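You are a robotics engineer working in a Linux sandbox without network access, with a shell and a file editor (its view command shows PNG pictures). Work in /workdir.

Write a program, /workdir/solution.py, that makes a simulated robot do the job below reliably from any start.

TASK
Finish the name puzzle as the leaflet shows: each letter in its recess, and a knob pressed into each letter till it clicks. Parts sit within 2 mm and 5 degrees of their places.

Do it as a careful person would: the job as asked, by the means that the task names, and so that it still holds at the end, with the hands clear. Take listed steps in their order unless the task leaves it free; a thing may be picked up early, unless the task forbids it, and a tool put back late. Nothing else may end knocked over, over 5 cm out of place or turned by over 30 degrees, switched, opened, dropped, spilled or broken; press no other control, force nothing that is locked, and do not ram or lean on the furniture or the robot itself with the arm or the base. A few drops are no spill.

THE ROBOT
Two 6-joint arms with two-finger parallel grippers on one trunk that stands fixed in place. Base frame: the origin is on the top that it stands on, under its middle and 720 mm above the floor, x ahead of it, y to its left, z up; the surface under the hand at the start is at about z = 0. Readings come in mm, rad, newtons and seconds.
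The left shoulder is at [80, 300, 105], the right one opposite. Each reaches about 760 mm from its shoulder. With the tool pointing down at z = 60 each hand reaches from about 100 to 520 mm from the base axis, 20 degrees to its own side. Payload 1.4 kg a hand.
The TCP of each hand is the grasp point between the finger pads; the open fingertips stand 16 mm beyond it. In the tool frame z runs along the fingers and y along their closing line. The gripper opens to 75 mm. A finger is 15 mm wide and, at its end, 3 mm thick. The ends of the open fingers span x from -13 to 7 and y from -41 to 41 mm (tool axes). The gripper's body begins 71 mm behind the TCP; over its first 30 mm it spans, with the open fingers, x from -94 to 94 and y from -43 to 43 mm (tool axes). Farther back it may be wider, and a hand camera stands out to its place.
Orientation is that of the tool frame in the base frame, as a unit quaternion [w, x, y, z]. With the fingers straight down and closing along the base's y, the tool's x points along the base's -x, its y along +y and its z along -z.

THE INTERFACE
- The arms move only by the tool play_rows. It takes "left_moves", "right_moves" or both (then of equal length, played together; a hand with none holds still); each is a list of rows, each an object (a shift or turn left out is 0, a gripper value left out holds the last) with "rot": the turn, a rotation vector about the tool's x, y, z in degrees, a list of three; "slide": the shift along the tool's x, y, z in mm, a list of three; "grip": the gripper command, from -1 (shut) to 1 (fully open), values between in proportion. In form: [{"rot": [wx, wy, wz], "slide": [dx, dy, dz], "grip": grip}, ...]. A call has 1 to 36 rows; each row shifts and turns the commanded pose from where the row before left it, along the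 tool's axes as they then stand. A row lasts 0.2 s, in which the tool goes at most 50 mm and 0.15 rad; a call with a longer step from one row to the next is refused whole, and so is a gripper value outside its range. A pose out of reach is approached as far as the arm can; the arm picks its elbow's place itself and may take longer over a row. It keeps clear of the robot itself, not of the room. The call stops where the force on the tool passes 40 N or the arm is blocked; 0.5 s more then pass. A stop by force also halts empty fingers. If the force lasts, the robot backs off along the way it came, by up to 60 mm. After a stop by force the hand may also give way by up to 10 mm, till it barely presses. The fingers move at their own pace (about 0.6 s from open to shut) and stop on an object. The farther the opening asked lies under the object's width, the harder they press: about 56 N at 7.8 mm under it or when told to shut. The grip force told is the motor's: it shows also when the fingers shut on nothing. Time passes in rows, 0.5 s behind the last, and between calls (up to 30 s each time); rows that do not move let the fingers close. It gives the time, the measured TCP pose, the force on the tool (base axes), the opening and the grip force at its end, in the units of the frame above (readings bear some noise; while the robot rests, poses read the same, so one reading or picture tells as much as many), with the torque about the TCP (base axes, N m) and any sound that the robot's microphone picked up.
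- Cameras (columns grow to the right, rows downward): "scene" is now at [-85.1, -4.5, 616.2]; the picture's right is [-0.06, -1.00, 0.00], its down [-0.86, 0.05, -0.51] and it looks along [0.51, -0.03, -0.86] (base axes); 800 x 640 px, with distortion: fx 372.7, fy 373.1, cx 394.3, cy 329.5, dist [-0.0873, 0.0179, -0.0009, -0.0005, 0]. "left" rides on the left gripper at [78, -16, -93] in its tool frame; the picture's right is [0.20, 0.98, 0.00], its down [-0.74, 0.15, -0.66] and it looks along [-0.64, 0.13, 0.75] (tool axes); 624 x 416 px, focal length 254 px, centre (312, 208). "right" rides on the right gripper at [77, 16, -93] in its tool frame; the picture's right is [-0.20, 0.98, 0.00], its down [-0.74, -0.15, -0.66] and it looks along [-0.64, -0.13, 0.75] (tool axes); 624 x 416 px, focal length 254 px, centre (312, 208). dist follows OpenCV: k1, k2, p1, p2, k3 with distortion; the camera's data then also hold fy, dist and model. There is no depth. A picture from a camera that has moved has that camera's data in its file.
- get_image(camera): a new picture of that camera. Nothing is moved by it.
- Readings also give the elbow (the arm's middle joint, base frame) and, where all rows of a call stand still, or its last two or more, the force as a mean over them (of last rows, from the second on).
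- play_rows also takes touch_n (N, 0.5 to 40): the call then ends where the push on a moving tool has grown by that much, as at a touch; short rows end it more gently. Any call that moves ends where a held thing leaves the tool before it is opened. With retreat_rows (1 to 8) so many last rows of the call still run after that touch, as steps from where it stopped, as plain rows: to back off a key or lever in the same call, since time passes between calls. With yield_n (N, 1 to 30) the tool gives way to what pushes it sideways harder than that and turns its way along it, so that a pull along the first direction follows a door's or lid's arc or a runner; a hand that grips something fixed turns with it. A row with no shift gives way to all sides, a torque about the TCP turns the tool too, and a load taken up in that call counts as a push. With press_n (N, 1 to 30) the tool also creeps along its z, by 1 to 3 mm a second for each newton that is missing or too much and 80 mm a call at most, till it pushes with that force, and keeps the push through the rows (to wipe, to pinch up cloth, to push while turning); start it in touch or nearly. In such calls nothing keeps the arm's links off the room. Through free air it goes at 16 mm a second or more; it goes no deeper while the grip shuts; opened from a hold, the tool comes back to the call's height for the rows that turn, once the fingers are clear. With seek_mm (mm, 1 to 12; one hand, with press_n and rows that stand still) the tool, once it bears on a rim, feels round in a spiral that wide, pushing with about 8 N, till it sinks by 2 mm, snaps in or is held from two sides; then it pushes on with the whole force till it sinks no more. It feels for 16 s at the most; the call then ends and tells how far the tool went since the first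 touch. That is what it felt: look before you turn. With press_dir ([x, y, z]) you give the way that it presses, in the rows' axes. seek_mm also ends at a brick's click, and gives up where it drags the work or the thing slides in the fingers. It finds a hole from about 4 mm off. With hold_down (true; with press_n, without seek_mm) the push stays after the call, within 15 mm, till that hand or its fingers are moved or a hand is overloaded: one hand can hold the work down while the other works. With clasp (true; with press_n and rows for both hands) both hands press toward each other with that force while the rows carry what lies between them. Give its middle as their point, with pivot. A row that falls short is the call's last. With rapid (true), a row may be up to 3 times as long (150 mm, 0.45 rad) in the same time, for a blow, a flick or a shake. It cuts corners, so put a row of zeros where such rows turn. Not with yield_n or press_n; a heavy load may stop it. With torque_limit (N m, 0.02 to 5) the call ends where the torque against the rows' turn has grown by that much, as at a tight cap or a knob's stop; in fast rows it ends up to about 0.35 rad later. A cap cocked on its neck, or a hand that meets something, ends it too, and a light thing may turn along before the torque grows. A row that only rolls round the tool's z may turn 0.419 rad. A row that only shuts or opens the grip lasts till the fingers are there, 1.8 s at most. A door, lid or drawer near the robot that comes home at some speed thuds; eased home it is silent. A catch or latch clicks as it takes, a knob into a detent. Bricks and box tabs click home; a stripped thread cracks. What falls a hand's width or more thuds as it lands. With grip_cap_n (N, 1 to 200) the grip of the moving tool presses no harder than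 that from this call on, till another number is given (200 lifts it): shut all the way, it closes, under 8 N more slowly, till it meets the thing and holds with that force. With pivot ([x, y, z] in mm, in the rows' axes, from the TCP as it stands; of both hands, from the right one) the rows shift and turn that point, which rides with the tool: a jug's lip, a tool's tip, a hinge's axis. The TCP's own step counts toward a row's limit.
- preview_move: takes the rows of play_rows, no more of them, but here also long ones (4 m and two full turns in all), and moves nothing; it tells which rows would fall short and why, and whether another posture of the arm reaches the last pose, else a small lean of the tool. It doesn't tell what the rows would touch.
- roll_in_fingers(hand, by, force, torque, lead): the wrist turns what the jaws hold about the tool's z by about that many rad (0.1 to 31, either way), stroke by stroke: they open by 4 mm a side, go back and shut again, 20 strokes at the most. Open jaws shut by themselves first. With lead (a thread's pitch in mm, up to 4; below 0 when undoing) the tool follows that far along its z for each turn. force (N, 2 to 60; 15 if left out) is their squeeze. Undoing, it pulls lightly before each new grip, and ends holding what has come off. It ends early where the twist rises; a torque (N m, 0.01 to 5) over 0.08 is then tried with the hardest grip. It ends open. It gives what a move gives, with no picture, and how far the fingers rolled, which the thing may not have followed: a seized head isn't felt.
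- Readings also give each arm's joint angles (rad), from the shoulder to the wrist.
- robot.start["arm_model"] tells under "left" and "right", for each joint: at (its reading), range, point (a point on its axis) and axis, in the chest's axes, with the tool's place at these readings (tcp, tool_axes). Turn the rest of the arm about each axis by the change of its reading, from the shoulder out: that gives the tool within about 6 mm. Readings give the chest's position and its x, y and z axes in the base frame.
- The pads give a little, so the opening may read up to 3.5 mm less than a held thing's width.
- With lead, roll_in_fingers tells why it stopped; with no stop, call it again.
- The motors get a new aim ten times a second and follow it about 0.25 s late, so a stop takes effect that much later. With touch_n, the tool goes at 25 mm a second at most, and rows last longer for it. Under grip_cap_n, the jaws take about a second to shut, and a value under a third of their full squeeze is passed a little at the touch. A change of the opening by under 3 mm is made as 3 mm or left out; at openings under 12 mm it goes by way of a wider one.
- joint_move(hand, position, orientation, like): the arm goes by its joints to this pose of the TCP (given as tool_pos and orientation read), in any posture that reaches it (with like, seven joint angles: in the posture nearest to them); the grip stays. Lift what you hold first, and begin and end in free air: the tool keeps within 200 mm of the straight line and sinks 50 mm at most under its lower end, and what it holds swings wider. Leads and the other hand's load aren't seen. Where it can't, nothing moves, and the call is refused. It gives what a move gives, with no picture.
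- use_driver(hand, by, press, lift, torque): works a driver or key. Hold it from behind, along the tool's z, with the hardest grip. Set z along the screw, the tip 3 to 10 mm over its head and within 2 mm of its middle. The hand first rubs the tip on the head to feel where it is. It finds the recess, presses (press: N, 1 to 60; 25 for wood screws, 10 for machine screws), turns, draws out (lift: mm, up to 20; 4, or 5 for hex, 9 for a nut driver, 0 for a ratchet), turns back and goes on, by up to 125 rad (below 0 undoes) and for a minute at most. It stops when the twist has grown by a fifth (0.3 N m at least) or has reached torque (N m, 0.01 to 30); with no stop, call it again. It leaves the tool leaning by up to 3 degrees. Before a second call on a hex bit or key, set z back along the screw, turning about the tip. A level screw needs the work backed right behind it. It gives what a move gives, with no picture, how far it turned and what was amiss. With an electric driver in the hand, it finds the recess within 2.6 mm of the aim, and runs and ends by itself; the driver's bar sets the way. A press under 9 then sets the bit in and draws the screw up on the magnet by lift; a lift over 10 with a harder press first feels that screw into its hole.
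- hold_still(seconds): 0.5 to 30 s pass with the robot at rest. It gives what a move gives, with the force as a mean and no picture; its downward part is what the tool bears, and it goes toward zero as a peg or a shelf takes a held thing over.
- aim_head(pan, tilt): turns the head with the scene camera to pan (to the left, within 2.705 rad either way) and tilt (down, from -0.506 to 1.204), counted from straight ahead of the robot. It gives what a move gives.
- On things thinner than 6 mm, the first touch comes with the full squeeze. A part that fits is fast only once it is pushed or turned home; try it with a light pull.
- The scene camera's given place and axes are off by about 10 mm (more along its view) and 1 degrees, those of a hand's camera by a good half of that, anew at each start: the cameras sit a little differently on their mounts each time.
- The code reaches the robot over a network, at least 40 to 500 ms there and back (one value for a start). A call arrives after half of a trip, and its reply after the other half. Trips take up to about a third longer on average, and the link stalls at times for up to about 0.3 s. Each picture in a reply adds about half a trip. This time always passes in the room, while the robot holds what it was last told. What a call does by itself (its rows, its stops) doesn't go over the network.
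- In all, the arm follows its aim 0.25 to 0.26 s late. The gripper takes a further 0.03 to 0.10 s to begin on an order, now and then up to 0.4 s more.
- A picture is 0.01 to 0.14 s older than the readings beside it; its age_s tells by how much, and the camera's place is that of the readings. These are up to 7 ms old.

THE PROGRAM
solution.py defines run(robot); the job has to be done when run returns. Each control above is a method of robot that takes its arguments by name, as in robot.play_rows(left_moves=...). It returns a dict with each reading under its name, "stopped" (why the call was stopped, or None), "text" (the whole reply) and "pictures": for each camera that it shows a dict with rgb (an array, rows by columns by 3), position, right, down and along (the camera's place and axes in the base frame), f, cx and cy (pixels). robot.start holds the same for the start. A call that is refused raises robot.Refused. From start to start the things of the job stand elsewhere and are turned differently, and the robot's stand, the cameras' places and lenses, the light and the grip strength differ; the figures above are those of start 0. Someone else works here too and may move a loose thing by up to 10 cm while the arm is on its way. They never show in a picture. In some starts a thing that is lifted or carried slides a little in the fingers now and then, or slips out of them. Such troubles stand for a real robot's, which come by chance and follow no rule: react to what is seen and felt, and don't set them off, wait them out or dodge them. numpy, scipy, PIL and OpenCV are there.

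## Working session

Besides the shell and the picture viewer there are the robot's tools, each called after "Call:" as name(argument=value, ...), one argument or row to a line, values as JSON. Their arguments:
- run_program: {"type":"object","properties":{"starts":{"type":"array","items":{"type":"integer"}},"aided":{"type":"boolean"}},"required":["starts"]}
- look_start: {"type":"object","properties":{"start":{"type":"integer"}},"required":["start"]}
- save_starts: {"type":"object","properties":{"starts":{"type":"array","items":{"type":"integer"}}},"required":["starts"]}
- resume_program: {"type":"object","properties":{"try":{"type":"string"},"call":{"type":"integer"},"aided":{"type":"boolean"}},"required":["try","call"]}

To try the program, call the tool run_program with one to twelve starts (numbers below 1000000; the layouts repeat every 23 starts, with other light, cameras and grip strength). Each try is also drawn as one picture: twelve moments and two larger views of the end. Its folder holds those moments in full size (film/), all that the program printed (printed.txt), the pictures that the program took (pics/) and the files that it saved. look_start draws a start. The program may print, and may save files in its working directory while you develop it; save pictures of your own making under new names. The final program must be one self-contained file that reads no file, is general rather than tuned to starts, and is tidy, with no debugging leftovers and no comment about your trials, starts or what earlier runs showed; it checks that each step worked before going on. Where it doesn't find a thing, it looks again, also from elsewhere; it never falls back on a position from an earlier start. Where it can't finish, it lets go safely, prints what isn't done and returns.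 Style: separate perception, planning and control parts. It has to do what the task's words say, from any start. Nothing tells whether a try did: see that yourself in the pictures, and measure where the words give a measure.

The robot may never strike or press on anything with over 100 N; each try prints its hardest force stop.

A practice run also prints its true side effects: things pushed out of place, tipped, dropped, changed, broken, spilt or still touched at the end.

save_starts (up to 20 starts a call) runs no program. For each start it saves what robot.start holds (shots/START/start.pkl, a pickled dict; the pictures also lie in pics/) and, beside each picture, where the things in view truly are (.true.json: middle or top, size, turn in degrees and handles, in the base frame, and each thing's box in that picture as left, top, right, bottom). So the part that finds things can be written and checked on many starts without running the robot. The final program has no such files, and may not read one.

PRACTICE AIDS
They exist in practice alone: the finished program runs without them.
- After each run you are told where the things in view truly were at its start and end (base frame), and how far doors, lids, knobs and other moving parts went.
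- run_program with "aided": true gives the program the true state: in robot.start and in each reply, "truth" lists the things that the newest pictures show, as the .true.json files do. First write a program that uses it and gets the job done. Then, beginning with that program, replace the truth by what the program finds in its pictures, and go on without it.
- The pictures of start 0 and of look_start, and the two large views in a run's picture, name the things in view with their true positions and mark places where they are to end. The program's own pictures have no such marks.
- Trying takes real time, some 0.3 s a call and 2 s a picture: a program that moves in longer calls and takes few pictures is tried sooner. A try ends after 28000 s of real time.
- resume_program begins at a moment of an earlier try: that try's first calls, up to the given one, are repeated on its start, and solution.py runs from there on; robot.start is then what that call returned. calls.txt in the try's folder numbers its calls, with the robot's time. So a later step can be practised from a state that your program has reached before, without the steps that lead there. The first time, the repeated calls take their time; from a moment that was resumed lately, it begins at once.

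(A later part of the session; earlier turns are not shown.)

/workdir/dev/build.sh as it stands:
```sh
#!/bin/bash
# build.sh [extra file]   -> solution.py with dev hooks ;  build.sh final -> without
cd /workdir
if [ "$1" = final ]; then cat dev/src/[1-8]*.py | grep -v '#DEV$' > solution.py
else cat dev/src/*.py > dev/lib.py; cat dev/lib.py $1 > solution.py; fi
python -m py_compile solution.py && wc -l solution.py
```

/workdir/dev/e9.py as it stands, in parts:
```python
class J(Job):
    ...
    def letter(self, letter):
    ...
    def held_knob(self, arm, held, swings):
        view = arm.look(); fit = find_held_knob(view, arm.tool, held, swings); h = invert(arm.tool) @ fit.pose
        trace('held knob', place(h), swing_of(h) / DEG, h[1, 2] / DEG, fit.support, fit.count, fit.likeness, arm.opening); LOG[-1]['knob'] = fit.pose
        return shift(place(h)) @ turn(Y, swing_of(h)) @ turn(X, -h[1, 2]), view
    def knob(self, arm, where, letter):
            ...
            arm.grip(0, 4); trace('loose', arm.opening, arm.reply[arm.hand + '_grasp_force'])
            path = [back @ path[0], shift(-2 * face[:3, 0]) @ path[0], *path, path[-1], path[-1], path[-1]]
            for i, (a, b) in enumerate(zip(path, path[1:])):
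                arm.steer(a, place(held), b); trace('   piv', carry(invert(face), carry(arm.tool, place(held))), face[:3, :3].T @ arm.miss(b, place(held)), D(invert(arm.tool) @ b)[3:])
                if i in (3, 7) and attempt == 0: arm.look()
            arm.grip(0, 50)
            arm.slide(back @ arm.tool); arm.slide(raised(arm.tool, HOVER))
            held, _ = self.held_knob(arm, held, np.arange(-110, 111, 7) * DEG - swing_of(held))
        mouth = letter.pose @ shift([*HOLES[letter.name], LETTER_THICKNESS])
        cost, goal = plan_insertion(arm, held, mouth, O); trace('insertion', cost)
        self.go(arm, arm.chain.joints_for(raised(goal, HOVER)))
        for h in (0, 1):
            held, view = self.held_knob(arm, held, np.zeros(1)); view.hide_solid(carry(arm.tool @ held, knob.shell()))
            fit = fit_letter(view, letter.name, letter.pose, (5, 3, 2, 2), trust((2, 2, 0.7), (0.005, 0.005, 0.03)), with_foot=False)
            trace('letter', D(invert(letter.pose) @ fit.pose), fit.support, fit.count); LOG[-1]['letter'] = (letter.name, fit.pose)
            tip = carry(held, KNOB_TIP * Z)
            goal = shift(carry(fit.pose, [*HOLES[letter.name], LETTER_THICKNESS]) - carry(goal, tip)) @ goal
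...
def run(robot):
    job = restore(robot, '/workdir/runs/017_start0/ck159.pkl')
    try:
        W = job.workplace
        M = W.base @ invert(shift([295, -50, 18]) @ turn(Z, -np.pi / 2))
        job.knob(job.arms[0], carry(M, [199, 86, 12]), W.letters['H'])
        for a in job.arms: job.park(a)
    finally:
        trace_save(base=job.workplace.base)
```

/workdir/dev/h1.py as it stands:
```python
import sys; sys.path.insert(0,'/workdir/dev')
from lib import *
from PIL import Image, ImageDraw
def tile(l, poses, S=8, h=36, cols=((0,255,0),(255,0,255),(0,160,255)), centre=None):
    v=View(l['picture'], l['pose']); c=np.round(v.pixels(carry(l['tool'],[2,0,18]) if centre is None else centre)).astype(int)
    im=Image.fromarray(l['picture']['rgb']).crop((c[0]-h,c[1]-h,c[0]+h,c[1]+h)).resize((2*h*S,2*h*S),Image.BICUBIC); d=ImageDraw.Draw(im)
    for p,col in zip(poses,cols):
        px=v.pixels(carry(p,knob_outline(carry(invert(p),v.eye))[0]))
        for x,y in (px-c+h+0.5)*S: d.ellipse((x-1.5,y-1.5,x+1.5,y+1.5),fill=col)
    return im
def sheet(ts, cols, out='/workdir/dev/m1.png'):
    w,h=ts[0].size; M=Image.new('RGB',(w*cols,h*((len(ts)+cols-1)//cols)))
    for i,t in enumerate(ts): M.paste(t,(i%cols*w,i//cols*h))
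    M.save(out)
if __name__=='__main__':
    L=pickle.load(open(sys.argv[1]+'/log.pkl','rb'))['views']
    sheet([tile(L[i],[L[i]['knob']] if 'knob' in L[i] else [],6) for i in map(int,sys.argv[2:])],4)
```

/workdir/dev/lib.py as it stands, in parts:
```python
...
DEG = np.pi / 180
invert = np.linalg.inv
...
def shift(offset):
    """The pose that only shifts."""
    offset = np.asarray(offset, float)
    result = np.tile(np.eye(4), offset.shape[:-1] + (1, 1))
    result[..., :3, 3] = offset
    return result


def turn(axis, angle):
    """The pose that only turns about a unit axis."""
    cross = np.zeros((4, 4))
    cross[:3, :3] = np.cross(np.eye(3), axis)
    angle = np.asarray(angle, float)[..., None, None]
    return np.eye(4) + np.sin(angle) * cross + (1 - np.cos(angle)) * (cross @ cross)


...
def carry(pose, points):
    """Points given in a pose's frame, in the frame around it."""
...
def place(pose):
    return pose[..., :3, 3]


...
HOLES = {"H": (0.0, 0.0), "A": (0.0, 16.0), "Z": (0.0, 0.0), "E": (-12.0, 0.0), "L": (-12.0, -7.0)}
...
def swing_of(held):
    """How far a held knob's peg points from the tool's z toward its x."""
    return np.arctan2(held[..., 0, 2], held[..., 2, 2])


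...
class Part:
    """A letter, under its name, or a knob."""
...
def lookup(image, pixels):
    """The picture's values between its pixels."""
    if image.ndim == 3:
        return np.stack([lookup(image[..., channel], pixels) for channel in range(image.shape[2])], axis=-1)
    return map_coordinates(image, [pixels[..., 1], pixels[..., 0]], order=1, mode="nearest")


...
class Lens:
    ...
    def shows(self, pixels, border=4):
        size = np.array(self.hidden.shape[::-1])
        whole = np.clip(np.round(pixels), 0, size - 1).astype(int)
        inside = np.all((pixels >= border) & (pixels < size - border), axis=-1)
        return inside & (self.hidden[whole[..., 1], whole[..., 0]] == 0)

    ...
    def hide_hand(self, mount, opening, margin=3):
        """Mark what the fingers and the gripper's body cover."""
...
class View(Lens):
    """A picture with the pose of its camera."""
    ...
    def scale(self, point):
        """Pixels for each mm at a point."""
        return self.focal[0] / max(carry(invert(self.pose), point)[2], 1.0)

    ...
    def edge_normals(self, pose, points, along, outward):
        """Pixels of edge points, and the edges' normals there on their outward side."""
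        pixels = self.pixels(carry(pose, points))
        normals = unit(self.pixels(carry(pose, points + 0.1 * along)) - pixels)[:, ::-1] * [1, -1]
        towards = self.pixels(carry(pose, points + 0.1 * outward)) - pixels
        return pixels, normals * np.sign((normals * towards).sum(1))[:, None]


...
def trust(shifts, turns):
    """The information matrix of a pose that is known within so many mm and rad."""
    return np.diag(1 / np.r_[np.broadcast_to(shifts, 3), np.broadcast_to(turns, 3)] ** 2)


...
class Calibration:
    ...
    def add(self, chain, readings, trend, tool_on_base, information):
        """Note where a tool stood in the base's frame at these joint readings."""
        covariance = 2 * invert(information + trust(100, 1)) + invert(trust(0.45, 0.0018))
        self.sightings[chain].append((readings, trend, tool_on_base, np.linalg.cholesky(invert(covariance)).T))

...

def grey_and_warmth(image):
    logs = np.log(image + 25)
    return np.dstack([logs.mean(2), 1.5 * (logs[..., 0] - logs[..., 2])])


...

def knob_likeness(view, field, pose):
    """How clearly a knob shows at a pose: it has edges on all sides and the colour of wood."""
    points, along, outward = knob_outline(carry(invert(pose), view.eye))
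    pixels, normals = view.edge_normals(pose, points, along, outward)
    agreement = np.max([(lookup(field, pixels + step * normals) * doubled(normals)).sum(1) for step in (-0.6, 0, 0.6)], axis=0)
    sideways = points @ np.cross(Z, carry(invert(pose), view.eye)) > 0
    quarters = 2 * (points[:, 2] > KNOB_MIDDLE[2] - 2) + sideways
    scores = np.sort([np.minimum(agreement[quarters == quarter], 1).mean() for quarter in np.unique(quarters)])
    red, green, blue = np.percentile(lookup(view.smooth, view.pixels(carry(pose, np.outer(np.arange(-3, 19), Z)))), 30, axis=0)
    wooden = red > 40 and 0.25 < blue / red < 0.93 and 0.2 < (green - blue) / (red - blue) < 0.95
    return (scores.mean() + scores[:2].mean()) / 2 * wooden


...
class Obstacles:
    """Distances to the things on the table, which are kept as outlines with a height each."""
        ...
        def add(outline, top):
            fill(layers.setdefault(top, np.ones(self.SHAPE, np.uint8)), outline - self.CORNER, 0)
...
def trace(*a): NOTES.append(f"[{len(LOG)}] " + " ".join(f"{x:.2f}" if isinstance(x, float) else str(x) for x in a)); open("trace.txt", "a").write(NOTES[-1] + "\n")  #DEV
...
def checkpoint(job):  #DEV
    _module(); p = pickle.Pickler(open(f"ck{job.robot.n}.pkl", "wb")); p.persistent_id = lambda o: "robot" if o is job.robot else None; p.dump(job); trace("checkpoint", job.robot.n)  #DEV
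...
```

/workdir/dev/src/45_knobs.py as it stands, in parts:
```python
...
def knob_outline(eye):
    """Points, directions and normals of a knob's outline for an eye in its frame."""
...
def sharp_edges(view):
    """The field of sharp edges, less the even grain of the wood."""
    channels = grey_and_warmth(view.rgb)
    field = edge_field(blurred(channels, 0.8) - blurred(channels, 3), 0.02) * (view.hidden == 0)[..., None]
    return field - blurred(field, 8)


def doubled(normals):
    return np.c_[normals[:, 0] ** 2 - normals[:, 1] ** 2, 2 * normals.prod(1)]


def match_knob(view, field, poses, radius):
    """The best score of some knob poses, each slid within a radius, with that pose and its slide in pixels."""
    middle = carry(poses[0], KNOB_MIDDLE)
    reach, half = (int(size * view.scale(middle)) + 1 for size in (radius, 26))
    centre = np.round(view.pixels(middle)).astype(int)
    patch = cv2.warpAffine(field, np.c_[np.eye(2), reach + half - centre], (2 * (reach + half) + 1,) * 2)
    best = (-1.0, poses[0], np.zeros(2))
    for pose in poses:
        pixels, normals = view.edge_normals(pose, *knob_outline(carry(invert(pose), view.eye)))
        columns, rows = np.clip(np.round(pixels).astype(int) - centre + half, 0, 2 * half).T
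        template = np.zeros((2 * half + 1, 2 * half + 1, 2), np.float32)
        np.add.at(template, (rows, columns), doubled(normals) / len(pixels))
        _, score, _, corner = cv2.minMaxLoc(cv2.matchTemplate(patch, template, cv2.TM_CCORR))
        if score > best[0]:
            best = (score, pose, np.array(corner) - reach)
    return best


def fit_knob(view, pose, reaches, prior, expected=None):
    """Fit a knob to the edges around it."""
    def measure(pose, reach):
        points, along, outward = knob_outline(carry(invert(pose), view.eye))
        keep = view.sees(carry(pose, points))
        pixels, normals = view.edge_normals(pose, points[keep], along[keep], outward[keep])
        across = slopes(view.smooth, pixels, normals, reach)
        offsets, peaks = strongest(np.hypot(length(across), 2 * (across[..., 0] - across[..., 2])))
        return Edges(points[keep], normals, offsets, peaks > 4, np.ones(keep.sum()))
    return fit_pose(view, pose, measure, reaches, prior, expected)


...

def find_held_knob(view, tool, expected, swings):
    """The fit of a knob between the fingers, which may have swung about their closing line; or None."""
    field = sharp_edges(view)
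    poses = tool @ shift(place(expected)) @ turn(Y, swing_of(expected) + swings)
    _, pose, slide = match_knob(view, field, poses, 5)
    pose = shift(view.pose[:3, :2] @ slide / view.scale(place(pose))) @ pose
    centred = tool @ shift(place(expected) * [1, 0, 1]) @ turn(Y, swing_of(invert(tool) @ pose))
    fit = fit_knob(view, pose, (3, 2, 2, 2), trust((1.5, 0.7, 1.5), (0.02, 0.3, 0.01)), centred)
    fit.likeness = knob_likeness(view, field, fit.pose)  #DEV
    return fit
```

View /workdir/dev/m1.png

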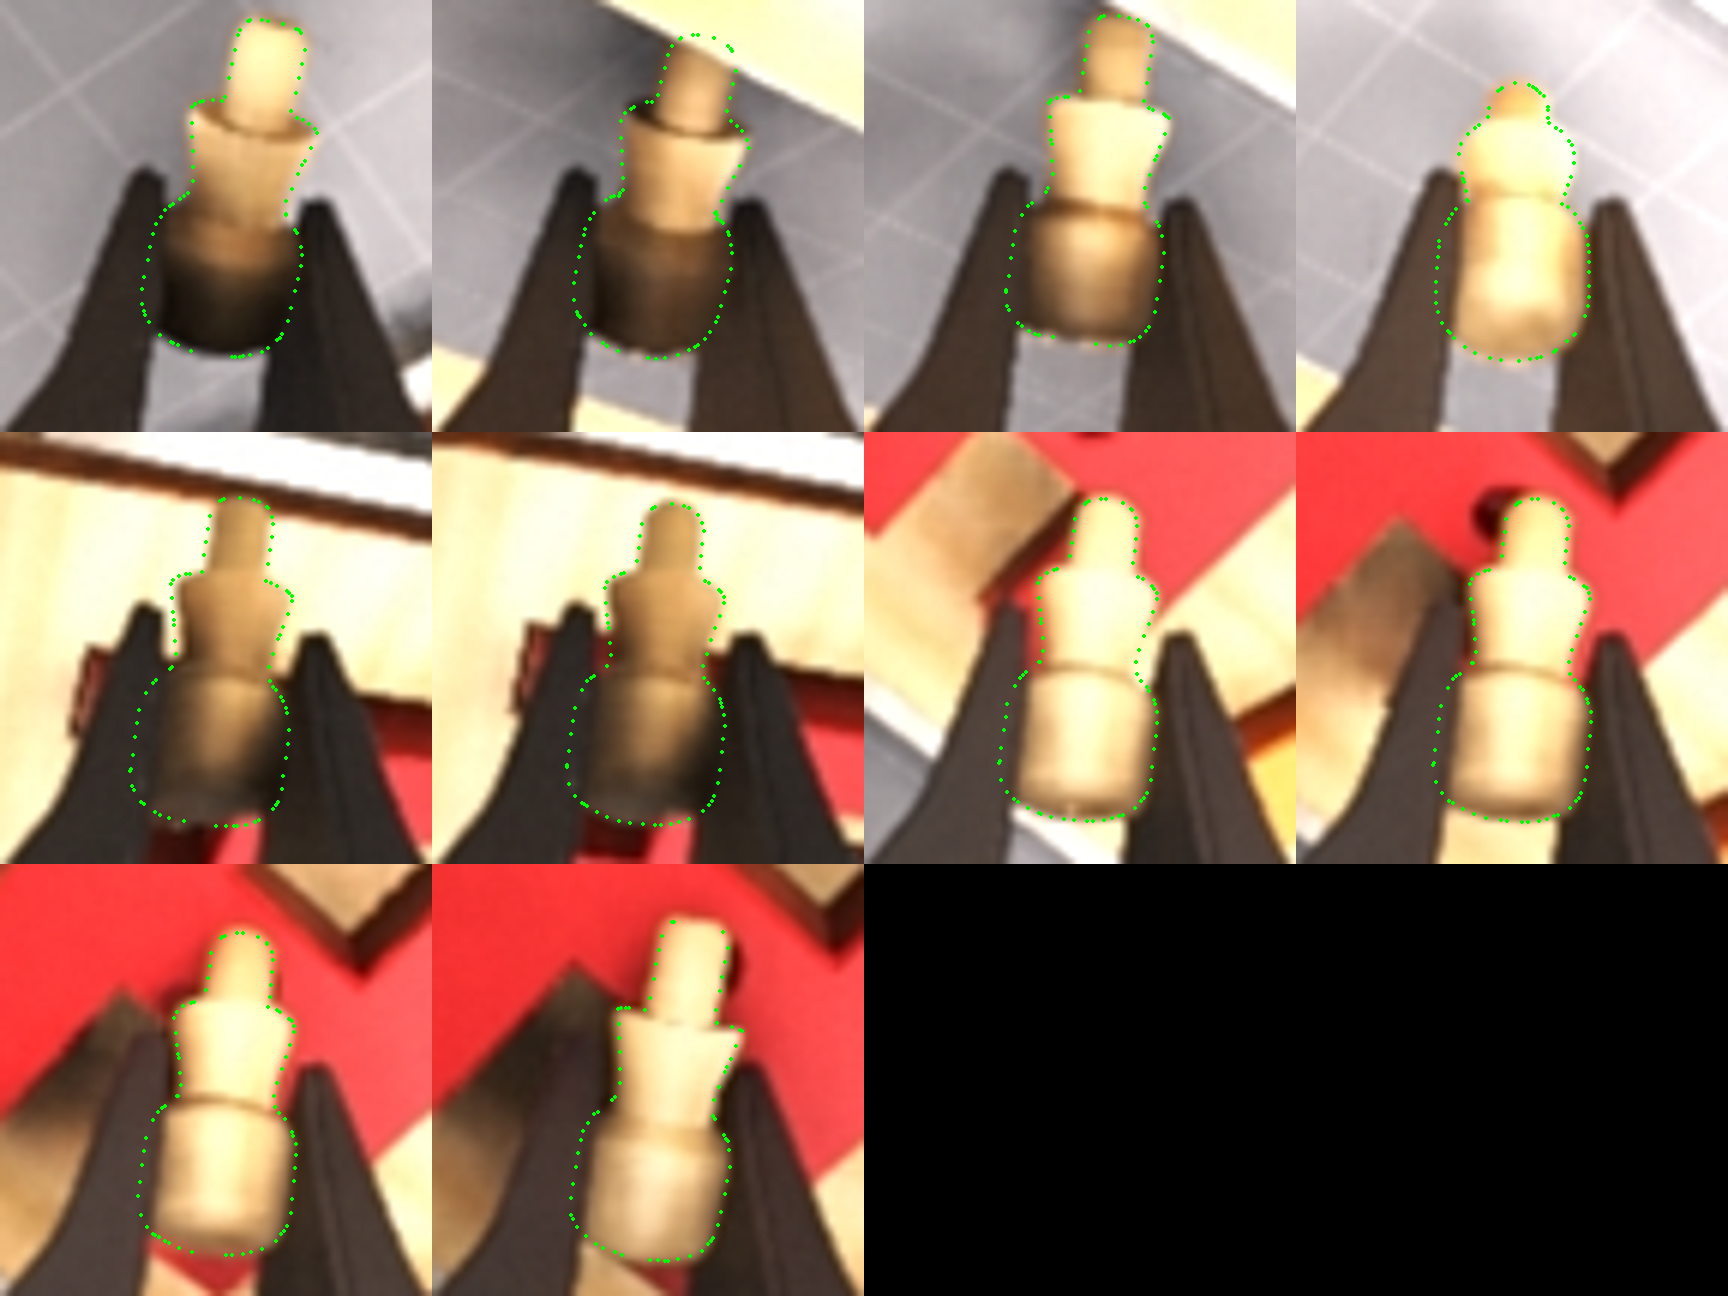

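```bash
cd /workdir; python - <<'E'
p='dev/src/45_knobs.py'; s=open(p).read()
a=s.index("    best = (-1.0, poses[0], np.zeros(2))"); b=s.index("def fit_knob")
s=s[:a]+'''    matches = []
    for pose in poses:
        pixels, normals = view.edge_normals(pose, *knob_outline(carry(invert(pose), view.eye)))
        columns, rows = np.clip(np.round(pixels).astype(int) - centre + half, 0, 2 * half).T
        template = np.zeros((2 * half + 1, 2 * half + 1, 2), np.float32)
        np.add.at(template, (rows, columns), doubled(normals))
        _, total, _, corner = cv2.minMaxLoc(cv2.matchTemplate(patch, template, cv2.TM_CCORR))
        matches.append((total - 0.22 * len(pixels), total / len(pixels), pose, np.array(corner) - reach))
    return max(matches, key=lambda match: match[0])[1:]


'''+s[b:]
a=s.index("def find_held_knob"); b=s.index("# =====",a) if "# =====" in s[a:] else len(s)
s=s[:a]+'''def find_held_knob(view, tool, head):
    """The fit of a knob whose head is near a point between the fingers, however it has swung; or None."""
    head = shift(head * [1, 0, 1])
    score, pose, slide = match_knob(view, sharp_edges(view), tool @ head @ turn(Y, np.arange(-12, 113, 4) * DEG), 4)
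    slid = shift(view.pose[:3, :2] @ slide / view.scale(place(pose))) @ pose
    fit = fit_knob(view, slid, (2, 2, 2), trust((1.5, 0.7, 1.5), (0.02, 0.3, 0.01)), pose)
    fit.likeness = score  #DEV
    return fit if score > 0.36 and fit.support > 0.5 else None


'''+s[b:]
open(p,'w').write(s)
s=open('dev/e9.py').read()
s=s.replace("fit = find_held_knob(view, arm.tool, held, swings)","view.hide_hand(arm.camera_on_tool, arm.opening, 1); fit = find_held_knob(view, arm.tool, place(held))")
s=s.replace("""        mouth = letter.pose @ shift([*HOLES""","""        self.held = held; checkpoint(self)
    def insert(self, arm, letter):
        W = self.workplace; O = Obstacles(W); held = self.held; knob = Part('knob', np.eye(4))
        mouth = letter.pose @ shift([*HOLES""")
s=s.replace("""W.letters['H'])
        for a""","""W.letters['H'])
        job.insert(job.arms[0], W.letters['H'])
        for a""")
open('dev/e9.py','w').write(s)
E
dev/build.sh dev/e9.py; cat > dev/h3.py <<'E'
from h1 import *
L=pickle.load(open('runs/018_start0/log.pkl','rb'))['views']
for i in range(0,13):
    l=L[i]; v=View(l['picture'],l['pose']); v.hide_hand(l['mount'],l['opening'],1); t=time.time()
    fit=find_held_knob(v,l['tool'],np.array([0.1,0,12.5]))
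    if fit: h=invert(l['tool'])@fit.pose; print(i,place(h),swing_of(h)/DEG,fit.support,fit.count,fit.likeness,time.time()-t)
    else: print(i,None)
E
python dev/h3.py
```

```text
1840 solution.py
0 None
1 None
2 [-0.03  0.33 13.29] 75.34965471213489 0.9322033898305084 55 0.5672707330612909 0.08366084098815918
3 [ 1.19  1.26 12.1 ] 26.00782843313083 0.7936507936507936 50 0.461007376278148 0.08411121368408203
4 [ 0.1   0.37 13.75] 49.10631109044448 1.0 54 0.5738937653690935 0.08441567420959473
5 [ 0.48 -0.19 12.55] 11.928106797787423 0.8775510204081632 43 0.38327345848083494 0.08380746841430664
6 [-1.92  0.05  9.9 ] 40.63052073421537 0.7090909090909091 39 0.38517976081234284 0.08422589302062988
7 [-2.16  0.25 10.45] 35.02005458528063 0.7818181818181819 43 0.48220904280499716 0.08428096771240234
8 [-1.82  0.14 10.59] 35.697803931869664 0.7169811320754716 38 0.6079216003417969 0.08588385581970215
9 [-1.75  0.32 10.5 ] 35.18546741055661 0.8909090909090909 49 0.6232944116359804 0.08374738693237305
10 [-1.54  0.33 10.09] 34.40814158744767 0.8928571428571429 50 0.5929234202315168 0.08516955375671387
11 [-2.27  0.57 10.39] 63.53507305529127 0.813953488372093 35 0.4505039812570595 0.08382487297058105
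12 None
```

Call:
resume_program(
  try="017_start0",
  call=159,
)

```text
start 0: the program crashed; ended at 357 s after 89 calls; force stops 0; side effects: np knob a is still touched; picture: runs/019_start0/film.png
truly, at the start (base frame, mm): puzzle letter middle [239.0, -318.0, 14.0], turned -107.0 degrees; puzzle letter middle [197.0, -224.0, 14.0], turned 6.0 degrees; puzzle letter middle [204.0, 209.0, 14.0], turned 36.0 degrees; puzzle letter middle [158.0, -395.0, 14.0], turned 92.0 degrees; puzzle letter middle [331.0, 252.0, 14.0], turned 111.0 degrees; puzzle knob middle [377.0, 301.0, 12.0], turned 41.0 degrees; puzzle knob middle [199.0, 86.0, 12.0], turned -168.0 degrees; puzzle knob middle [306.0, 399.0, 6.0], turned -95.0 degrees; puzzle knob middle [353.0, -477.0, 6.0], turned -57.0 degrees; puzzle knob middle [369.0, -272.0, 12.0], turned -109.0 degrees; name puzzle base middle [295.0, -50.0, 12.0], turned -90.0 degrees; project board middle [275.0, -50.0, 8.0], turned -90.0 degrees; yellow t-shirt middle [140.0, 540.0, 32.0], its own corners (two of the hem, then the upper outer ends) [[144.0, 461.0, 1.0], [141.0, 533.0, 1.0], [244.0, 579.0, 1.0], [65.0, 479.0, 1.0]], the middle of its top edge [165.0, 634.0, 2.0], 21% lying open; leaflet middle [502.0, 41.0, 273.0], turned -89.0 degrees; dish of teal paint middle [710.0, 340.0, 148.0], turned 90.0 degrees; round gift tag middle [715.0, -288.0, 154.0], turned 90.0 degrees
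truly, at the end (base frame, mm): puzzle letter middle [296.0, 78.0, 21.0], turned -91.0 degrees; puzzle letter middle [295.0, 10.0, 21.0], turned -90.0 degrees; puzzle letter middle [204.0, 209.0, 14.0], turned 36.0 degrees; puzzle letter middle [158.0, -395.0, 14.0], turned 92.0 degrees; puzzle letter middle [331.0, 252.0, 14.0], turned 111.0 degrees; puzzle knob middle [377.0, 301.0, 12.0], turned 41.0 degrees; puzzle knob middle [293.0, 77.0, 62.0], turned 98.0 degrees; puzzle knob middle [306.0, 399.0, 6.0], turned -95.0 degrees; puzzle knob middle [353.0, -477.0, 6.0], turned -57.0 degrees; puzzle knob middle [369.0, -272.0, 12.0], turned -109.0 degrees; name puzzle base middle [296.0, -50.0, 12.0], turned -90.0 degrees; project board middle [275.0, -50.0, 8.0], turned -90.0 degrees; leaflet middle [502.0, 41.0, 273.0], turned -89.0 degrees
Traceback (most recent call last):
  File "solution.py", line 1837, in run
    job.insert(job.arms[0], W.letters['H'])
    ~~~~~~~~~~^^^^^^^^^^^^^^^^^^^^^^^^^^^^^
  File "solution.py", line 1816, in insert
    held, view = self.held_knob(arm, held, np.zeros(1)); view.hide_solid(carry(arm.tool @ held, knob.shell()))
                 ~~~~~~~~~~~~~~^^^^^^^^^^^^^^^^^^^^^^^^
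  File "solution.py", line 1770, in held_knob
    view = arm.look(); view.hide_hand(arm.camera_on_tool, arm.opening, 1); fit = find_held_knob(view, arm.tool, place(held)); h = invert(arm.tool) @ fit.pose
                                                                                                                                                     ^^^^^^^^
AttributeError: 'NoneType' object has no attribute 'pose'
```

```bash
cd /workdir; grep -v lower runs/019_start0/trace.txt | cut -c1-200; python dev/h1.py runs/019_start0 2 3 4 5 6
```

```text
[1] knob 0.83 [211.99  82.79  14.57] [-0.68  0.72 -0.13] 0.99
[1] grasp 75.00 2.04 0.58 46.00
[2] hover [ 0.15  0.53 -1.51 -0.08 -0.14 -0.  ] 0.89 70
[2] grip 12.00 [ 0.18  1.31 -1.97  0.05 -0.19 -0.  ]
[2] expected [-0.05  0.   12.1 ] 75.00
[3] held knob [ 0.6   0.51 13.14] 77.21 0.41 0.95 58 0.59 12.00
[3] pivot 0.56 [-20. -52.  -8.] 46.00
[3] loose 12.00 18.90
[3]    piv [-20.71   1.59  12.97] [ 1.41 -1.59  1.97] [-0.3   0.35  0.07]
[3]    piv [-18.59   1.97  13.51] [ 1.28 -1.97  1.43] [-0.28  0.41  0.29]
[3]    piv [-18.74   1.4   14.38] [ 2.61 -1.4   1.75] [-0.28  2.03  0.17]
[3]    piv [-16.83   2.38  13.25] [ 1.97 -2.38  3.96] [-0.83  2.34  0.41]
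[4]    piv [-15.91   3.51  15.45] [ 2.39 -3.51  2.74] [-1.25  1.33  0.68]
[4]    piv [-15.34   3.42  16.48] [ 3.23 -3.42  2.58] [-1.5   1.4   0.24]
[4]    piv [-12.85   2.65  19.79] [ 2.22 -2.65  0.  ] [-1.15  1.06  0.44]
[4]    piv [-4.81 -0.67 23.29] [-4.29  0.67 -2.89] [0.07 0.41 0.29]
[5]    piv [-6.49 -1.12 23.07] [-1.05  1.12 -2.19] [-0.15 -0.18  0.59]
[5]    piv [-8.14 -0.85 22.49] [ 2.19  0.85 -1.27] [ 0.2   0.2  -0.21]
[5]    piv [-7.69 -0.66 22.26] [ 3.37  0.66 -0.82] [ 0.07  0.4  -0.02]
[5]    piv [-7.5  -0.73 22.06] [ 4.8   0.73 -0.56] [ 0.23  0.87 -0.46]
[5]    piv [-7.3  -0.76 22.28] [ 4.6   0.76 -0.78] [ 0.34  0.87 -0.5 ]
[5]    piv [-7.08 -0.76 22.09] [ 4.38  0.76 -0.59] [ 0.42  0.81 -0.39]
[5]    piv [-6.75 -0.55 22.1 ] [ 4.05  0.55 -0.6 ] [ 0.41  0.7  -0.26]
[6] held knob [ 0.75  0.22 12.65] 46.63 -0.84 0.93 52 0.44 11.50
[6] pivot 0.49 [-60. -52.  -8.] 46.00
[6] loose 12.20 6.30
[6]    piv [-19.17   0.57  15.05] [ 1.8  -0.57  1.75] [0.02 0.02 0.05]
[6]    piv [-17.49   0.9   15.14] [ 2.12 -0.9   1.65] [-0.16  0.03  0.04]
[6]    piv [-15.29   0.26  17.67] [ 1.02 -0.26 -0.  ] [-0.17  0.04  0.16]
[6]    piv [-14.73   0.22  18.44] [ 1.61 -0.22  0.  ] [-0.41 -0.06  0.02]
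[6]    piv [-13.61   0.03  19.24] [ 1.68 -0.03 -0.09] [-0.39  0.06 -0.21]
[6]    piv [-11.17   0.93  19.04] [ 0.48 -0.93  0.72] [-0.36  0.24 -0.09]
[6]    piv [-9.94  1.17 19.12] [ 0.53 -1.17  1.17] [-0.34  0.24  0.08]
[6]    piv [-9.4   1.18 19.14] [ 1.29 -1.18  1.58] [-0.45  0.25  0.1 ]
[6]    piv [-6.43  1.29 19.72] [-0.34 -1.29  1.34] [-0.49  0.26  0.11]
[6]    piv [-5.01  1.19 19.72] [-0.42 -1.19  1.58] [-0.41  0.26  0.1 ]
[6]    piv [-4.46  1.18 19.91] [ 0.39 -1.18  1.54] [-0.46  0.27  0.11]
[6]    piv [-2.77  1.4  20.54] [ 0.07 -1.4   0.96] [-0.42  0.16  0.17]
[6]    piv [-2.9   1.34 20.64] [ 0.2  -1.34  0.86] [-0.36  0.15  0.27]
[6]    piv [-2.8   1.3  20.74] [ 0.1  -1.3   0.76] [-0.36  0.15  0.28]
[6]    piv [-2.03 -0.17 21.86] [-0.67  0.17 -0.36] [-0.28 -0.03  0.03]
[7] held knob [ 0.17 -0.13 12.77] 7.37 -0.34 0.91 41 0.40 11.50
[7] checkpoint 246
[7] insertion 0.08
```

View /workdir/dev/m1.png

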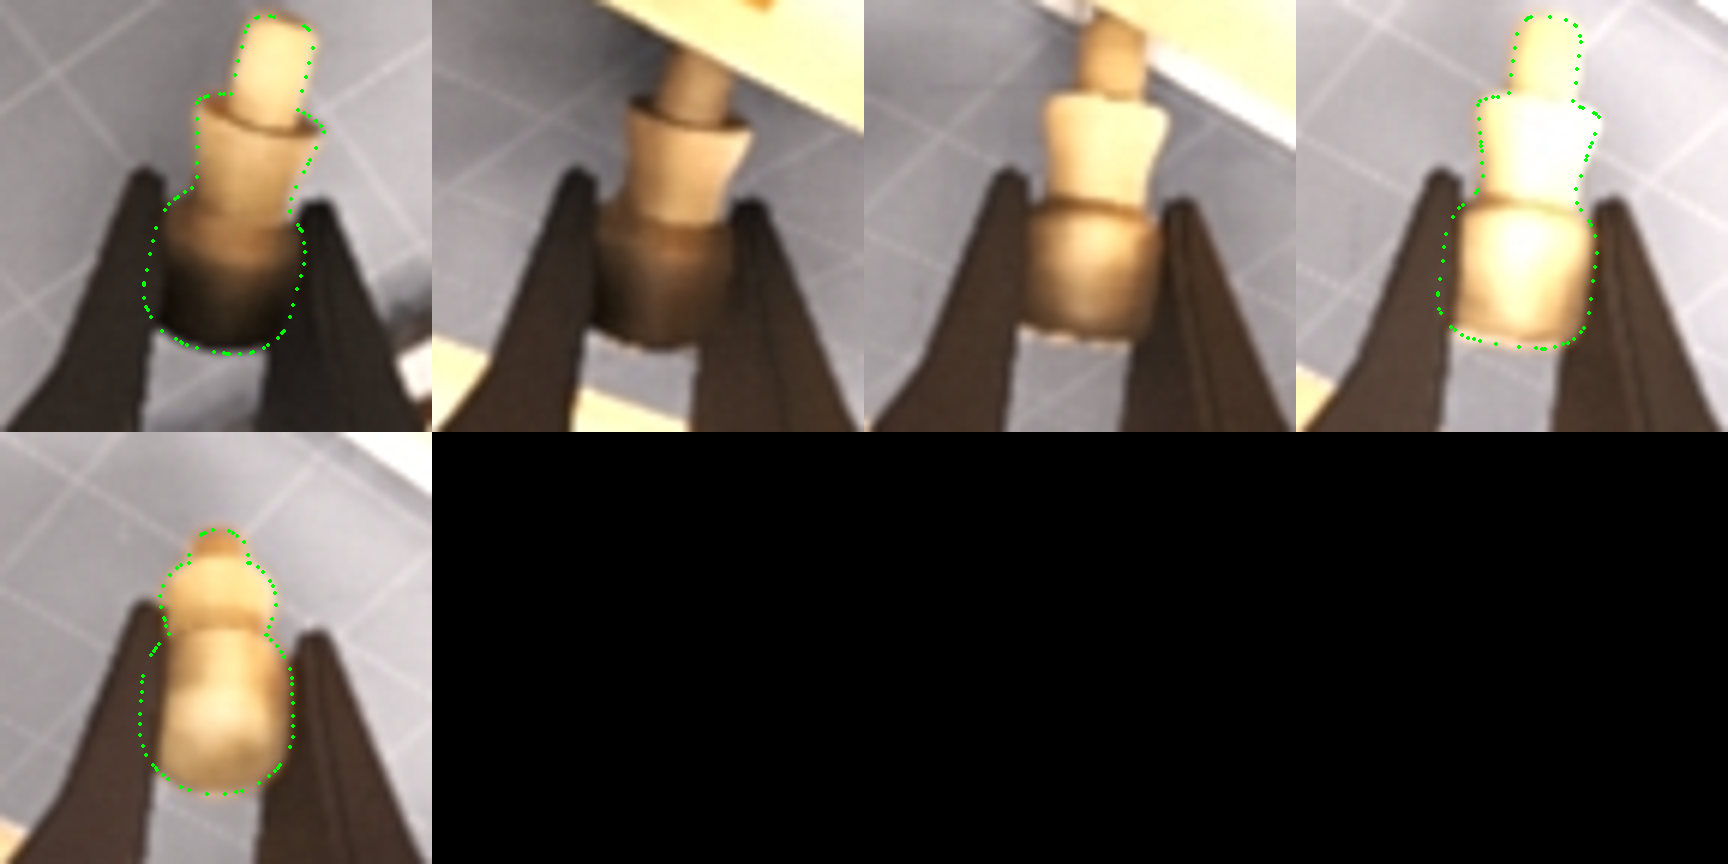

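```bash
cd /workdir; python - <<'E'
import sys; sys.path.insert(0,'dev')
from h1 import *
L=pickle.load(open('runs/019_start0/log.pkl','rb'))['views']
sheet([tile(L[i],[],8) for i in (6,7)],2,'dev/m2.png')
for i in (6,7):
    l=L[i]; v=View(l['picture'],l['pose']); v.hide_hand(l['mount'],l['opening'],1)
    f=sharp_edges(v)
    print([ (s,round(match_knob(v,f,(l['tool']@shift([0.2,0,12.8])@turn(Y,s*DEG))[None],4)[0],2)) for s in range(-12,30,4)])
E
grep -n "" runs/019_start0/calls.txt | sed -n 185,215p
```

```text
[(-12, 0.39), (-8, 0.27), (-4, 0.24), (0, 0.27), (4, 0.38), (8, 0.4), (12, 0.41), (16, 0.29), (20, 0.22), (24, 0.23), (28, 0.23)]
[(-12, 0.22), (-8, 0.19), (-4, 0.2), (0, 0.2), (4, 0.23), (8, 0.22), (12, 0.24), (16, 0.18), (20, 0.17), (24, 0.27), (28, 0.26)]
185:185 291.6 s play_rows
186:186 293.9 s play_rows
187:187 295.3 s play_rows
188:188 295.5 s get_image
189:189 302.8 s play_rows
190:190 303.6 s play_rows
191:191 304.5 s play_rows
192:192 305.3 s play_rows
193:193 306.1 s play_rows
194:194 307.0 s play_rows
195:195 307.8 s play_rows
196:196 308.6 s play_rows
197:197 309.9 s play_rows
198:198 310.7 s play_rows
199:199 311.6 s play_rows
200:200 312.4 s play_rows
201:201 313.2 s play_rows
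202:202 313.4 s get_image
203:203 314.3 s play_rows
204:204 315.1 s play_rows
205:205 315.9 s play_rows
206:206 316.8 s play_rows
207:207 316.9 s get_image
208:208 317.8 s play_rows
209:209 318.7 s play_rows
210:210 319.5 s play_rows
211:211 320.4 s play_rows
212:212 321.2 s play_rows
213:213 322.0 s play_rows
214:214 322.9 s play_rows
215:215 324.1 s play_rows
```

View /workdir/dev/m2.png

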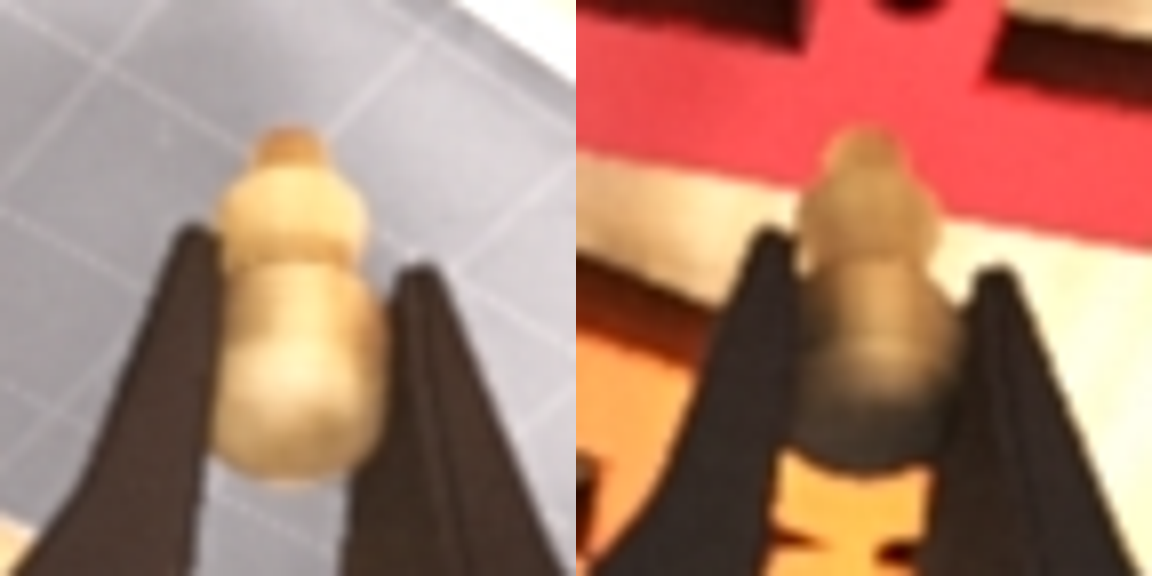

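```bash
cd /workdir; cat dev/k2.py; cat dev/k3.py | head -40; cat dev/k4.py | head -40
```

```text
import sys; sys.path.insert(0,'/workdir/dev')
from k1 import *
import lib
def data():
  for d in ['012_start10']+[f'011_start{s}' for s in (3,6,9,11,14,15,19,21)]:
    L=pickle.load(open(f'runs/{d}/log.pkl','rb')); s=int(d.split('start')[1]); yb,K=truth_knobs(s)
    base=L['base']; M=base@invert(shift([295,yb,18])@turn(Z,-np.pi/2)); W=Workplace(base)
    P=carry(M,np.array([k['centre'] for k in K],float))
    for i,v in enumerate(L['views']):
        if not v['hand'] or i<15: continue
        V=View(v['picture'],v['pose']); V.hide_hand(v['mount'],v['opening'])
        yield s,i,v,V,W,K,P
if __name__=='__main__':
  # profile refinement on clear knobs
  rows=[];crops=[]
  for s,i,v,V,W,K,P in data():
    for k,p in zip(K,P):
        if k['tilt']==83 and k['centre'][2]==12 and V.shows(V.pixels(p[None]),25)[0] and V.scale(p)>1.15 and unit(V.eye-p)[2]>.6:
            sc,pose,sl=match_knob(V,edge_field(V),lying_knob(p,np.arange(0,360,10)*DEG)@shift(-KNOB_MIDDLE),20)
            e=V.on_plane(V.pixels(p)+np.array([0*sl,sl]),p[2]); pose=shift(e[1]-e[0])@pose
            f=fit_knob(V,pose,(3,2,2,2),trust((3,5,5),(.3,.03,.01)))
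            if f.support>.8: rows.append((V,f.pose)); crops.append(crop(V,v,carry(f.pose,KNOB_MIDDLE),f'{sc:.2f} {f.support:.2f} {f.pose[2,3]:.1f} {np.arcsin(-f.pose[2,2])/DEG:.1f}',f.pose))
  sheet(crops); pts=[]
  for V,pose in rows:
    points,along,out=knob_outline(carry(invert(pose),V.eye)); px,n=V.edge_normals(pose,points,along,out)
    ac=slopes(V.smooth,px,n,2); off,pk=strongest(np.hypot(length(ac),2*(ac[...,0]-ac[...,2])))
    g=((V.pixels(carry(pose,points+.1*out))-px)*n).sum(1)*10
    q=points+out*(off/g)[:,None]; pts.append(np.c_[q[:,2],length(q[:,:2])][V.sees(carry(pose,points))])
  pts=np.vstack(pts); im=np.full((400,1400,3),255,np.uint8); f=lambda q:(int((q[0]+8)*45),int(380-q[1]*45))
  for z in range(-8,23): cv2.line(im,f((z,0)),f((z,8)),(220,220,220)); cv2.putText(im,str(z),f((z,-.3)),0,.4,(0,0,0))
  for r in range(8): cv2.line(im,f((-8,r)),f((23,r)),(220,220,220))
  for q in pts: cv2.circle(im,f(q),1,(0,0,255),-1)
  cv2.polylines(im,[np.array([f(q) for q in KNOB_PROFILE])],False,(255,0,0)); Image.fromarray(im).save('dev/m2.png'); print(len(rows))
from k2 import *
tp=[];fp=[];miss=[];t0=time.time();nv=0
for s,i,v,V,W,K,P in data():
    W0=layout(s); M=W.base@invert(W0.base)
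    W.letters={n:Part(n,M@l.pose) for n,l in W0.letters.items()}; W.clutter=[carry(M,at_height(c,0))[:,:2] for c in W0.clutter]
    V.hide_things(W); nv+=1; hit=set()
    for lk,f in find_knobs(V,W,V.eye,300):
        c=carry(f.pose,7.5*Z); dd=length(P-c); j=dd.argmin(); txt=f'{s}/{i} {lk:.2f} {f.support:.2f} {f.count}'
        if dd[j]<22: hit.add(j); tp.append((lk,crop(V,v,c,txt,f.pose)))
        else: fp.append((lk,crop(V,v,c,txt,f.pose,(255,0,255))))
    for j,p in enumerate(P):
        if j not in hit and V.shows(V.pixels(p[None]),20)[0] and length(V.eye-p)<320 and unit(V.eye-p)[2]>.55: miss.append(crop(V,v,p,f'MISS {s}/{i}'))
print(len(tp),len(fp),len(miss),(time.time()-t0)/nv)
sheet(miss[:9]+[c[-1] for c in sorted(tp,key=lambda c:c[0])[:18]]+[c[-1] for c in sorted(fp,key=lambda c:-c[0])[:27]])
print(np.sort([c[0] for c in tp])); print(np.sort([c[0] for c in fp])[::-1][:50])
from k2 import *
C=[]
for s,i,v,V,W,K,P in data():
    if s in (10,9): continue
    W0=layout(s); M=W.base@invert(W0.base)
    W.letters={n:Part(n,M@l.pose) for n,l in W0.letters.items()}; W.clutter=[carry(M,at_height(c,0))[:,:2] for c in W0.clutter]
    V.hide_things(W)
    for lk,f in find_knobs(V,W,V.eye,300):
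        c=carry(f.pose,7.5*Z); dd=length(P-c); j=dd.argmin(); px=V.pixels(carry(f.pose,Part('knob',0).shell()))
        if V.shows(px).mean()>.9: C.append((s,i,V,v,f,dd[j]<14,K[j]['centre'][2]<12,c))
res={}
for par in [dict(eps=e,k=k,s=s) for e in (.012,.02,.03) for k,s in ((1,8),(1.5,10))]:
    PAR.update(par); F={}; sc=[]
    for s,i,V,v,f,t,w,c in C:
        if (s,i) not in F: F={(s,i):sharp_edges(V)}
        sc.append(knob_likeness(V,F[s,i],f.pose))
    sc=np.array(sc); t=np.array([c[5] for c in C]); w=np.array([c[6] for c in C])
    print(par,'\n wood',np.sort(sc[t&w]),'\n board',np.sort(sc[t&~w])[:8],'\n fp',np.sort(sc[~t])[::-1][:25]); res[tuple(par.values())]=sc
sc=res[.02,1,8]; o=np.argsort(-sc)
f=lambda k,col:crop(C[k][2],C[k][3],C[k][7],f'{C[k][0]}/{C[k][1]} {sc[k]:.2f} {C[k][4].support:.2f}',C[k][4].pose,col)
sheet([f(k,(0,255,255)) for k in o[::-1] if C[k][5]][:18]+[f(k,(255,0,255)) for k in o if not C[k][5]][:18])
```

```bash
cd /workdir; python - <<'E'
p='dev/src/45_knobs.py'; s=open(p).read()
s=s.replace('''def grey_and_warmth(image):
    logs = np.log(image + 25)
    return np.dstack([logs.mean(2), 1.5 * (logs[..., 0] - logs[..., 2])])
''','''def opponents(image):
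    """A picture's brightness, and how much each pixel is warm and is green."""
    return np.log(image + 25) @ np.array([(1 / 3, 1.5, -0.75), (1 / 3, 0, 1.5), (1 / 3, -1.5, -0.75)], np.float32)
''').replace("grey_and_warmth","opponents")
a=s.index("def find_held_knob"); b=len(s)
s=s[:a]+'''def find_held_knob(view, tool, expected):
    """The pose in the tool's frame of a knob between the fingers, however it has swung; or None."""
    field, head = sharp_edges(view), shift(place(expected) * [1, 0, 1])
    found = []
    for swings, radius, bonus in ((np.array([swing_of(expected)]), 1.5, 5), (np.arange(-12, 113, 4) * DEG, 4, 0)):
        _, pose, slide = match_knob(view, field, tool @ head @ turn(Y, swings), radius)
        slid = shift(view.pose[:3, :2] @ slide / view.scale(place(pose))) @ pose
        fit = fit_knob(view, slid, (2, 2, 2), trust((1.5, 0.7, 1.5), (0.02, 0.2, 0.01)), pose)
        agreement = knob_agreement(view, field, fit.pose)[1]
        trace("      held", agreement.mean(), len(agreement), fit.support, place(invert(tool) @ fit.pose), swing_of(invert(tool) @ fit.pose) / DEG)  #DEV
        found.append(((agreement - 0.3).sum() + bonus, agreement.mean(), invert(tool) @ fit.pose))
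    _, clearness, held = max(found, key=lambda option: option[0])
    return held if clearness > 0.35 else None


'''
a=s.index("def knob_likeness"); b=s.index("    sideways = points @")
s=s[:a]+'''def knob_agreement(view, field, pose):
    """The points of a knob's outline that are in sight, and how well the picture's edges follow each."""
    points, along, outward = knob_outline(carry(invert(pose), view.eye))
    pixels, normals = view.edge_normals(pose, points, along, outward)
    agreement = np.max([(lookup(field, pixels + step * normals) * doubled(normals)).sum(1) for step in (-0.6, 0, 0.6)], axis=0)
    return points[view.shows(pixels)], np.minimum(agreement, 1)[view.shows(pixels)]


def knob_likeness(view, field, pose):
    """How clearly a knob shows at a pose: it has edges on all sides and the colour of wood."""
    points, agreement = knob_agreement(view, field, pose)
'''+s[b:]
s=s.replace("scores = np.sort([np.minimum(agreement[quarters == quarter], 1).mean() for quarter in np.unique(quarters)])","scores = np.sort([agreement[quarters == quarter].sum() / max((quarters == quarter).sum(), 4) for quarter in range(4)])")
open(p,'w').write(s)
E
dev/build.sh >/dev/null; cat > dev/h3.py <<'E'
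from h1 import *
import lib
lib.trace=lambda *a: print(*[round(float(x),2) if isinstance(x,(float,np.floating)) else x for x in a])
for r,exp in (('018',[0,0,75,75,75,8,12,35,35,35,35,35,35]),('019',[0,0,75,77,77,8,8,7])):
  L=pickle.load(open(f'runs/{r}_start0/log.pkl','rb'))['views']
  for i,e in enumerate(exp):
    l=L[i]; v=View(l['picture'],l['pose']); v.hide_hand(l['mount'],l['opening'],1); t=time.time()
    h=find_held_knob(v,l['tool'],shift([0.1,0,12.5])@turn(Y,e*DEG))
    print(r,i,None if h is None else (place(h),swing_of(h)/DEG))
E
python dev/h3.py; python dev/k3.py
```

```text
      held 0.11 72 0.37 [ 0.33 -1.03 12.83] 5.2
      held 0.1 59 0.32 [ 2.5  -0.81 14.96] -4.23
018 0 None
      held 0.1 69 0.34 [-0.72 -1.76 12.91] 2.67
      held 0.22 62 0.21 [-0.35 -3.72 14.96] -6.04
018 1 None
      held 0.86 59 0.95 [ 0.08  0.3  13.17] 75.08
      held 0.86 59 0.93 [-0.03  0.33 13.29] 75.11
018 2 (array([ 0.08,  0.3 , 13.17]), np.float64(75.08155923660675))
      held 0.61 60 0.73 [ 0.18  0.52 13.11] 75.42
      held 0.7 63 0.79 [ 1.04  1.26 12.23] 26.95
018 3 (array([ 1.04,  1.26, 12.23]), np.float64(26.95100067443448))
      held 0.86 54 0.86 [-0.31  0.17 14.76] 69.68
      held 0.87 54 0.98 [ 0.1   0.35 13.8 ] 49.87
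018 4 (array([-0.31,  0.17, 14.76]), np.float64(69.67889425798815))
      held 0.67 48 0.88 [ 0.47 -0.21 12.55] 11.89
      held 0.67 48 0.88 [ 0.51 -0.17 12.51] 11.85
018 5 (array([ 0.47, -0.21, 12.55]), np.float64(11.894195287393563))
      held 0.44 50 0.54 [-0.05  0.98 12.59] 7.83
      held 0.65 56 0.69 [-2.11  0.14 10.28] 39.6
018 6 (array([-2.11,  0.14, 10.28]), np.float64(39.59911232302248))
      held 0.63 55 0.47 [-1.75  0.04 10.  ] 48.16
      held 0.78 53 0.78 [-2.16  0.26 10.45] 35.07
018 7 (array([-2.16,  0.26, 10.45]), np.float64(35.07397089764059))
      held 0.84 53 0.73 [-1.76  0.13 10.49] 35.58
      held 0.85 55 0.72 [-1.78  0.15 10.57] 35.44
018 8 (array([-1.76,  0.13, 10.49]), np.float64(35.57800079365645))
      held 0.86 55 0.89 [-1.78  0.32 10.51] 35.42
      held 0.85 54 0.89 [-1.81  0.32 10.55] 35.44
018 9 (array([-1.78,  0.32, 10.51]), np.float64(35.41954239721313))
      held 0.86 55 0.9 [-1.47  0.3  10.02] 34.06
      held 0.86 56 0.9 [-1.49  0.32 10.02] 34.34
018 10 (array([-1.47,  0.3 , 10.02]), np.float64(34.06062261606734))
      held 0.75 45 0.67 [-2.04  0.98  9.43] 57.45
      held 0.74 50 0.83 [-2.35  0.56 10.46] 63.79
018 11 (array([-2.04,  0.98,  9.43]), np.float64(57.445010966118524))
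      held 0.32 82 0.44 [ 0.49 -1.96 14.71] 37.13
      held 0.31 84 0.41 [ 0.8  -1.98 14.68] 35.11
018 12 None
      held 0.14 67 0.24 [ 0.44  0.12 12.02] -0.58
      held 0.16 52 0.33 [ 5.27  2.17 12.93] -13.96
019 0 None
      held 0.09 71 0.35 [-0.75 -1.98 13.36] 3.4
      held 0.19 56 0.21 [ 2.07 -2.95 16.98] -10.44
019 1 None
      held 0.88 61 0.95 [ 0.56  0.52 13.21] 77.1
      held 0.87 61 0.95 [ 0.57  0.52 13.19] 77.16
019 2 (array([ 0.56,  0.52, 13.21]), np.float64(77.10371827010775))
      held 0.66 56 0.6 [ 0.16  0.6  13.51] 71.6
      held 0.62 63 0.58 [ 1.02  1.26 12.68] 30.7
019 3 (array([ 0.16,  0.6 , 13.51]), np.float64(71.60066639422486))
      held 0.81 54 0.88 [-0.25  0.14 14.93] 69.87
      held 0.83 53 0.96 [ 0.13  0.45 14.2 ] 45.42
019 4 (array([-0.25,  0.14, 14.93]), np.float64(69.87111452625851))
      held 0.42 49 0.6 [ 0.77  1.1  13.09] 7.9
      held 0.74 55 0.91 [ 0.82  0.21 12.57] 46.34
019 5 (array([ 0.82,  0.21, 12.57]), np.float64(46.34224030171756))
      held 0.76 42 0.93 [ 0.   -0.09 12.97] 7.56
      held 0.76 42 0.93 [ 0.   -0.09 12.97] 7.56
019 6 (array([ 0.  , -0.09, 12.97]), np.float64(7.558684347312035))
      held 0.72 43 0.93 [-0.18 -0.11 13.46] 7.05
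      held 0.72 44 0.93 [-0.18 -0.1  13.46] 7.08
019 7 (array([-0.18, -0.11, 13.46]), np.float64(7.045536250712388))
97 16 7 0.8613430658976237
[0.38 0.39 0.41 0.45 0.45 0.48 0.48 0.48 0.49 0.5  0.53 0.53 0.53 0.53 0.54 0.55 0.58 0.58 0.59 0.6  0.61 0.62 0.62 0.63 0.65 0.66 0.66 0.66 0.67 0.67 0.68 0.69 0.69 0.71 0.71 0.71 0.71 0.72 0.73
 0.73 0.73 0.74 0.74 0.75 0.77 0.77 0.78 0.78 0.78 0.78 0.79 0.8  0.81 0.81 0.81 0.81 0.82 0.83 0.83 0.83 0.83 0.83 0.83 0.84 0.84 0.84 0.85 0.85 0.86 0.86 0.86 0.86 0.87 0.87 0.87 0.87 0.87 0.87
 0.87 0.88 0.88 0.88 0.88 0.88 0.88 0.89 0.89 0.9  0.9  0.9  0.9  0.9  0.91 0.91 0.91 0.91 0.91]
[0.92 0.91 0.65 0.64 0.62 0.5  0.45 0.43 0.43 0.4  0.4  0.4  0.39 0.39 0.37 0.36]
```

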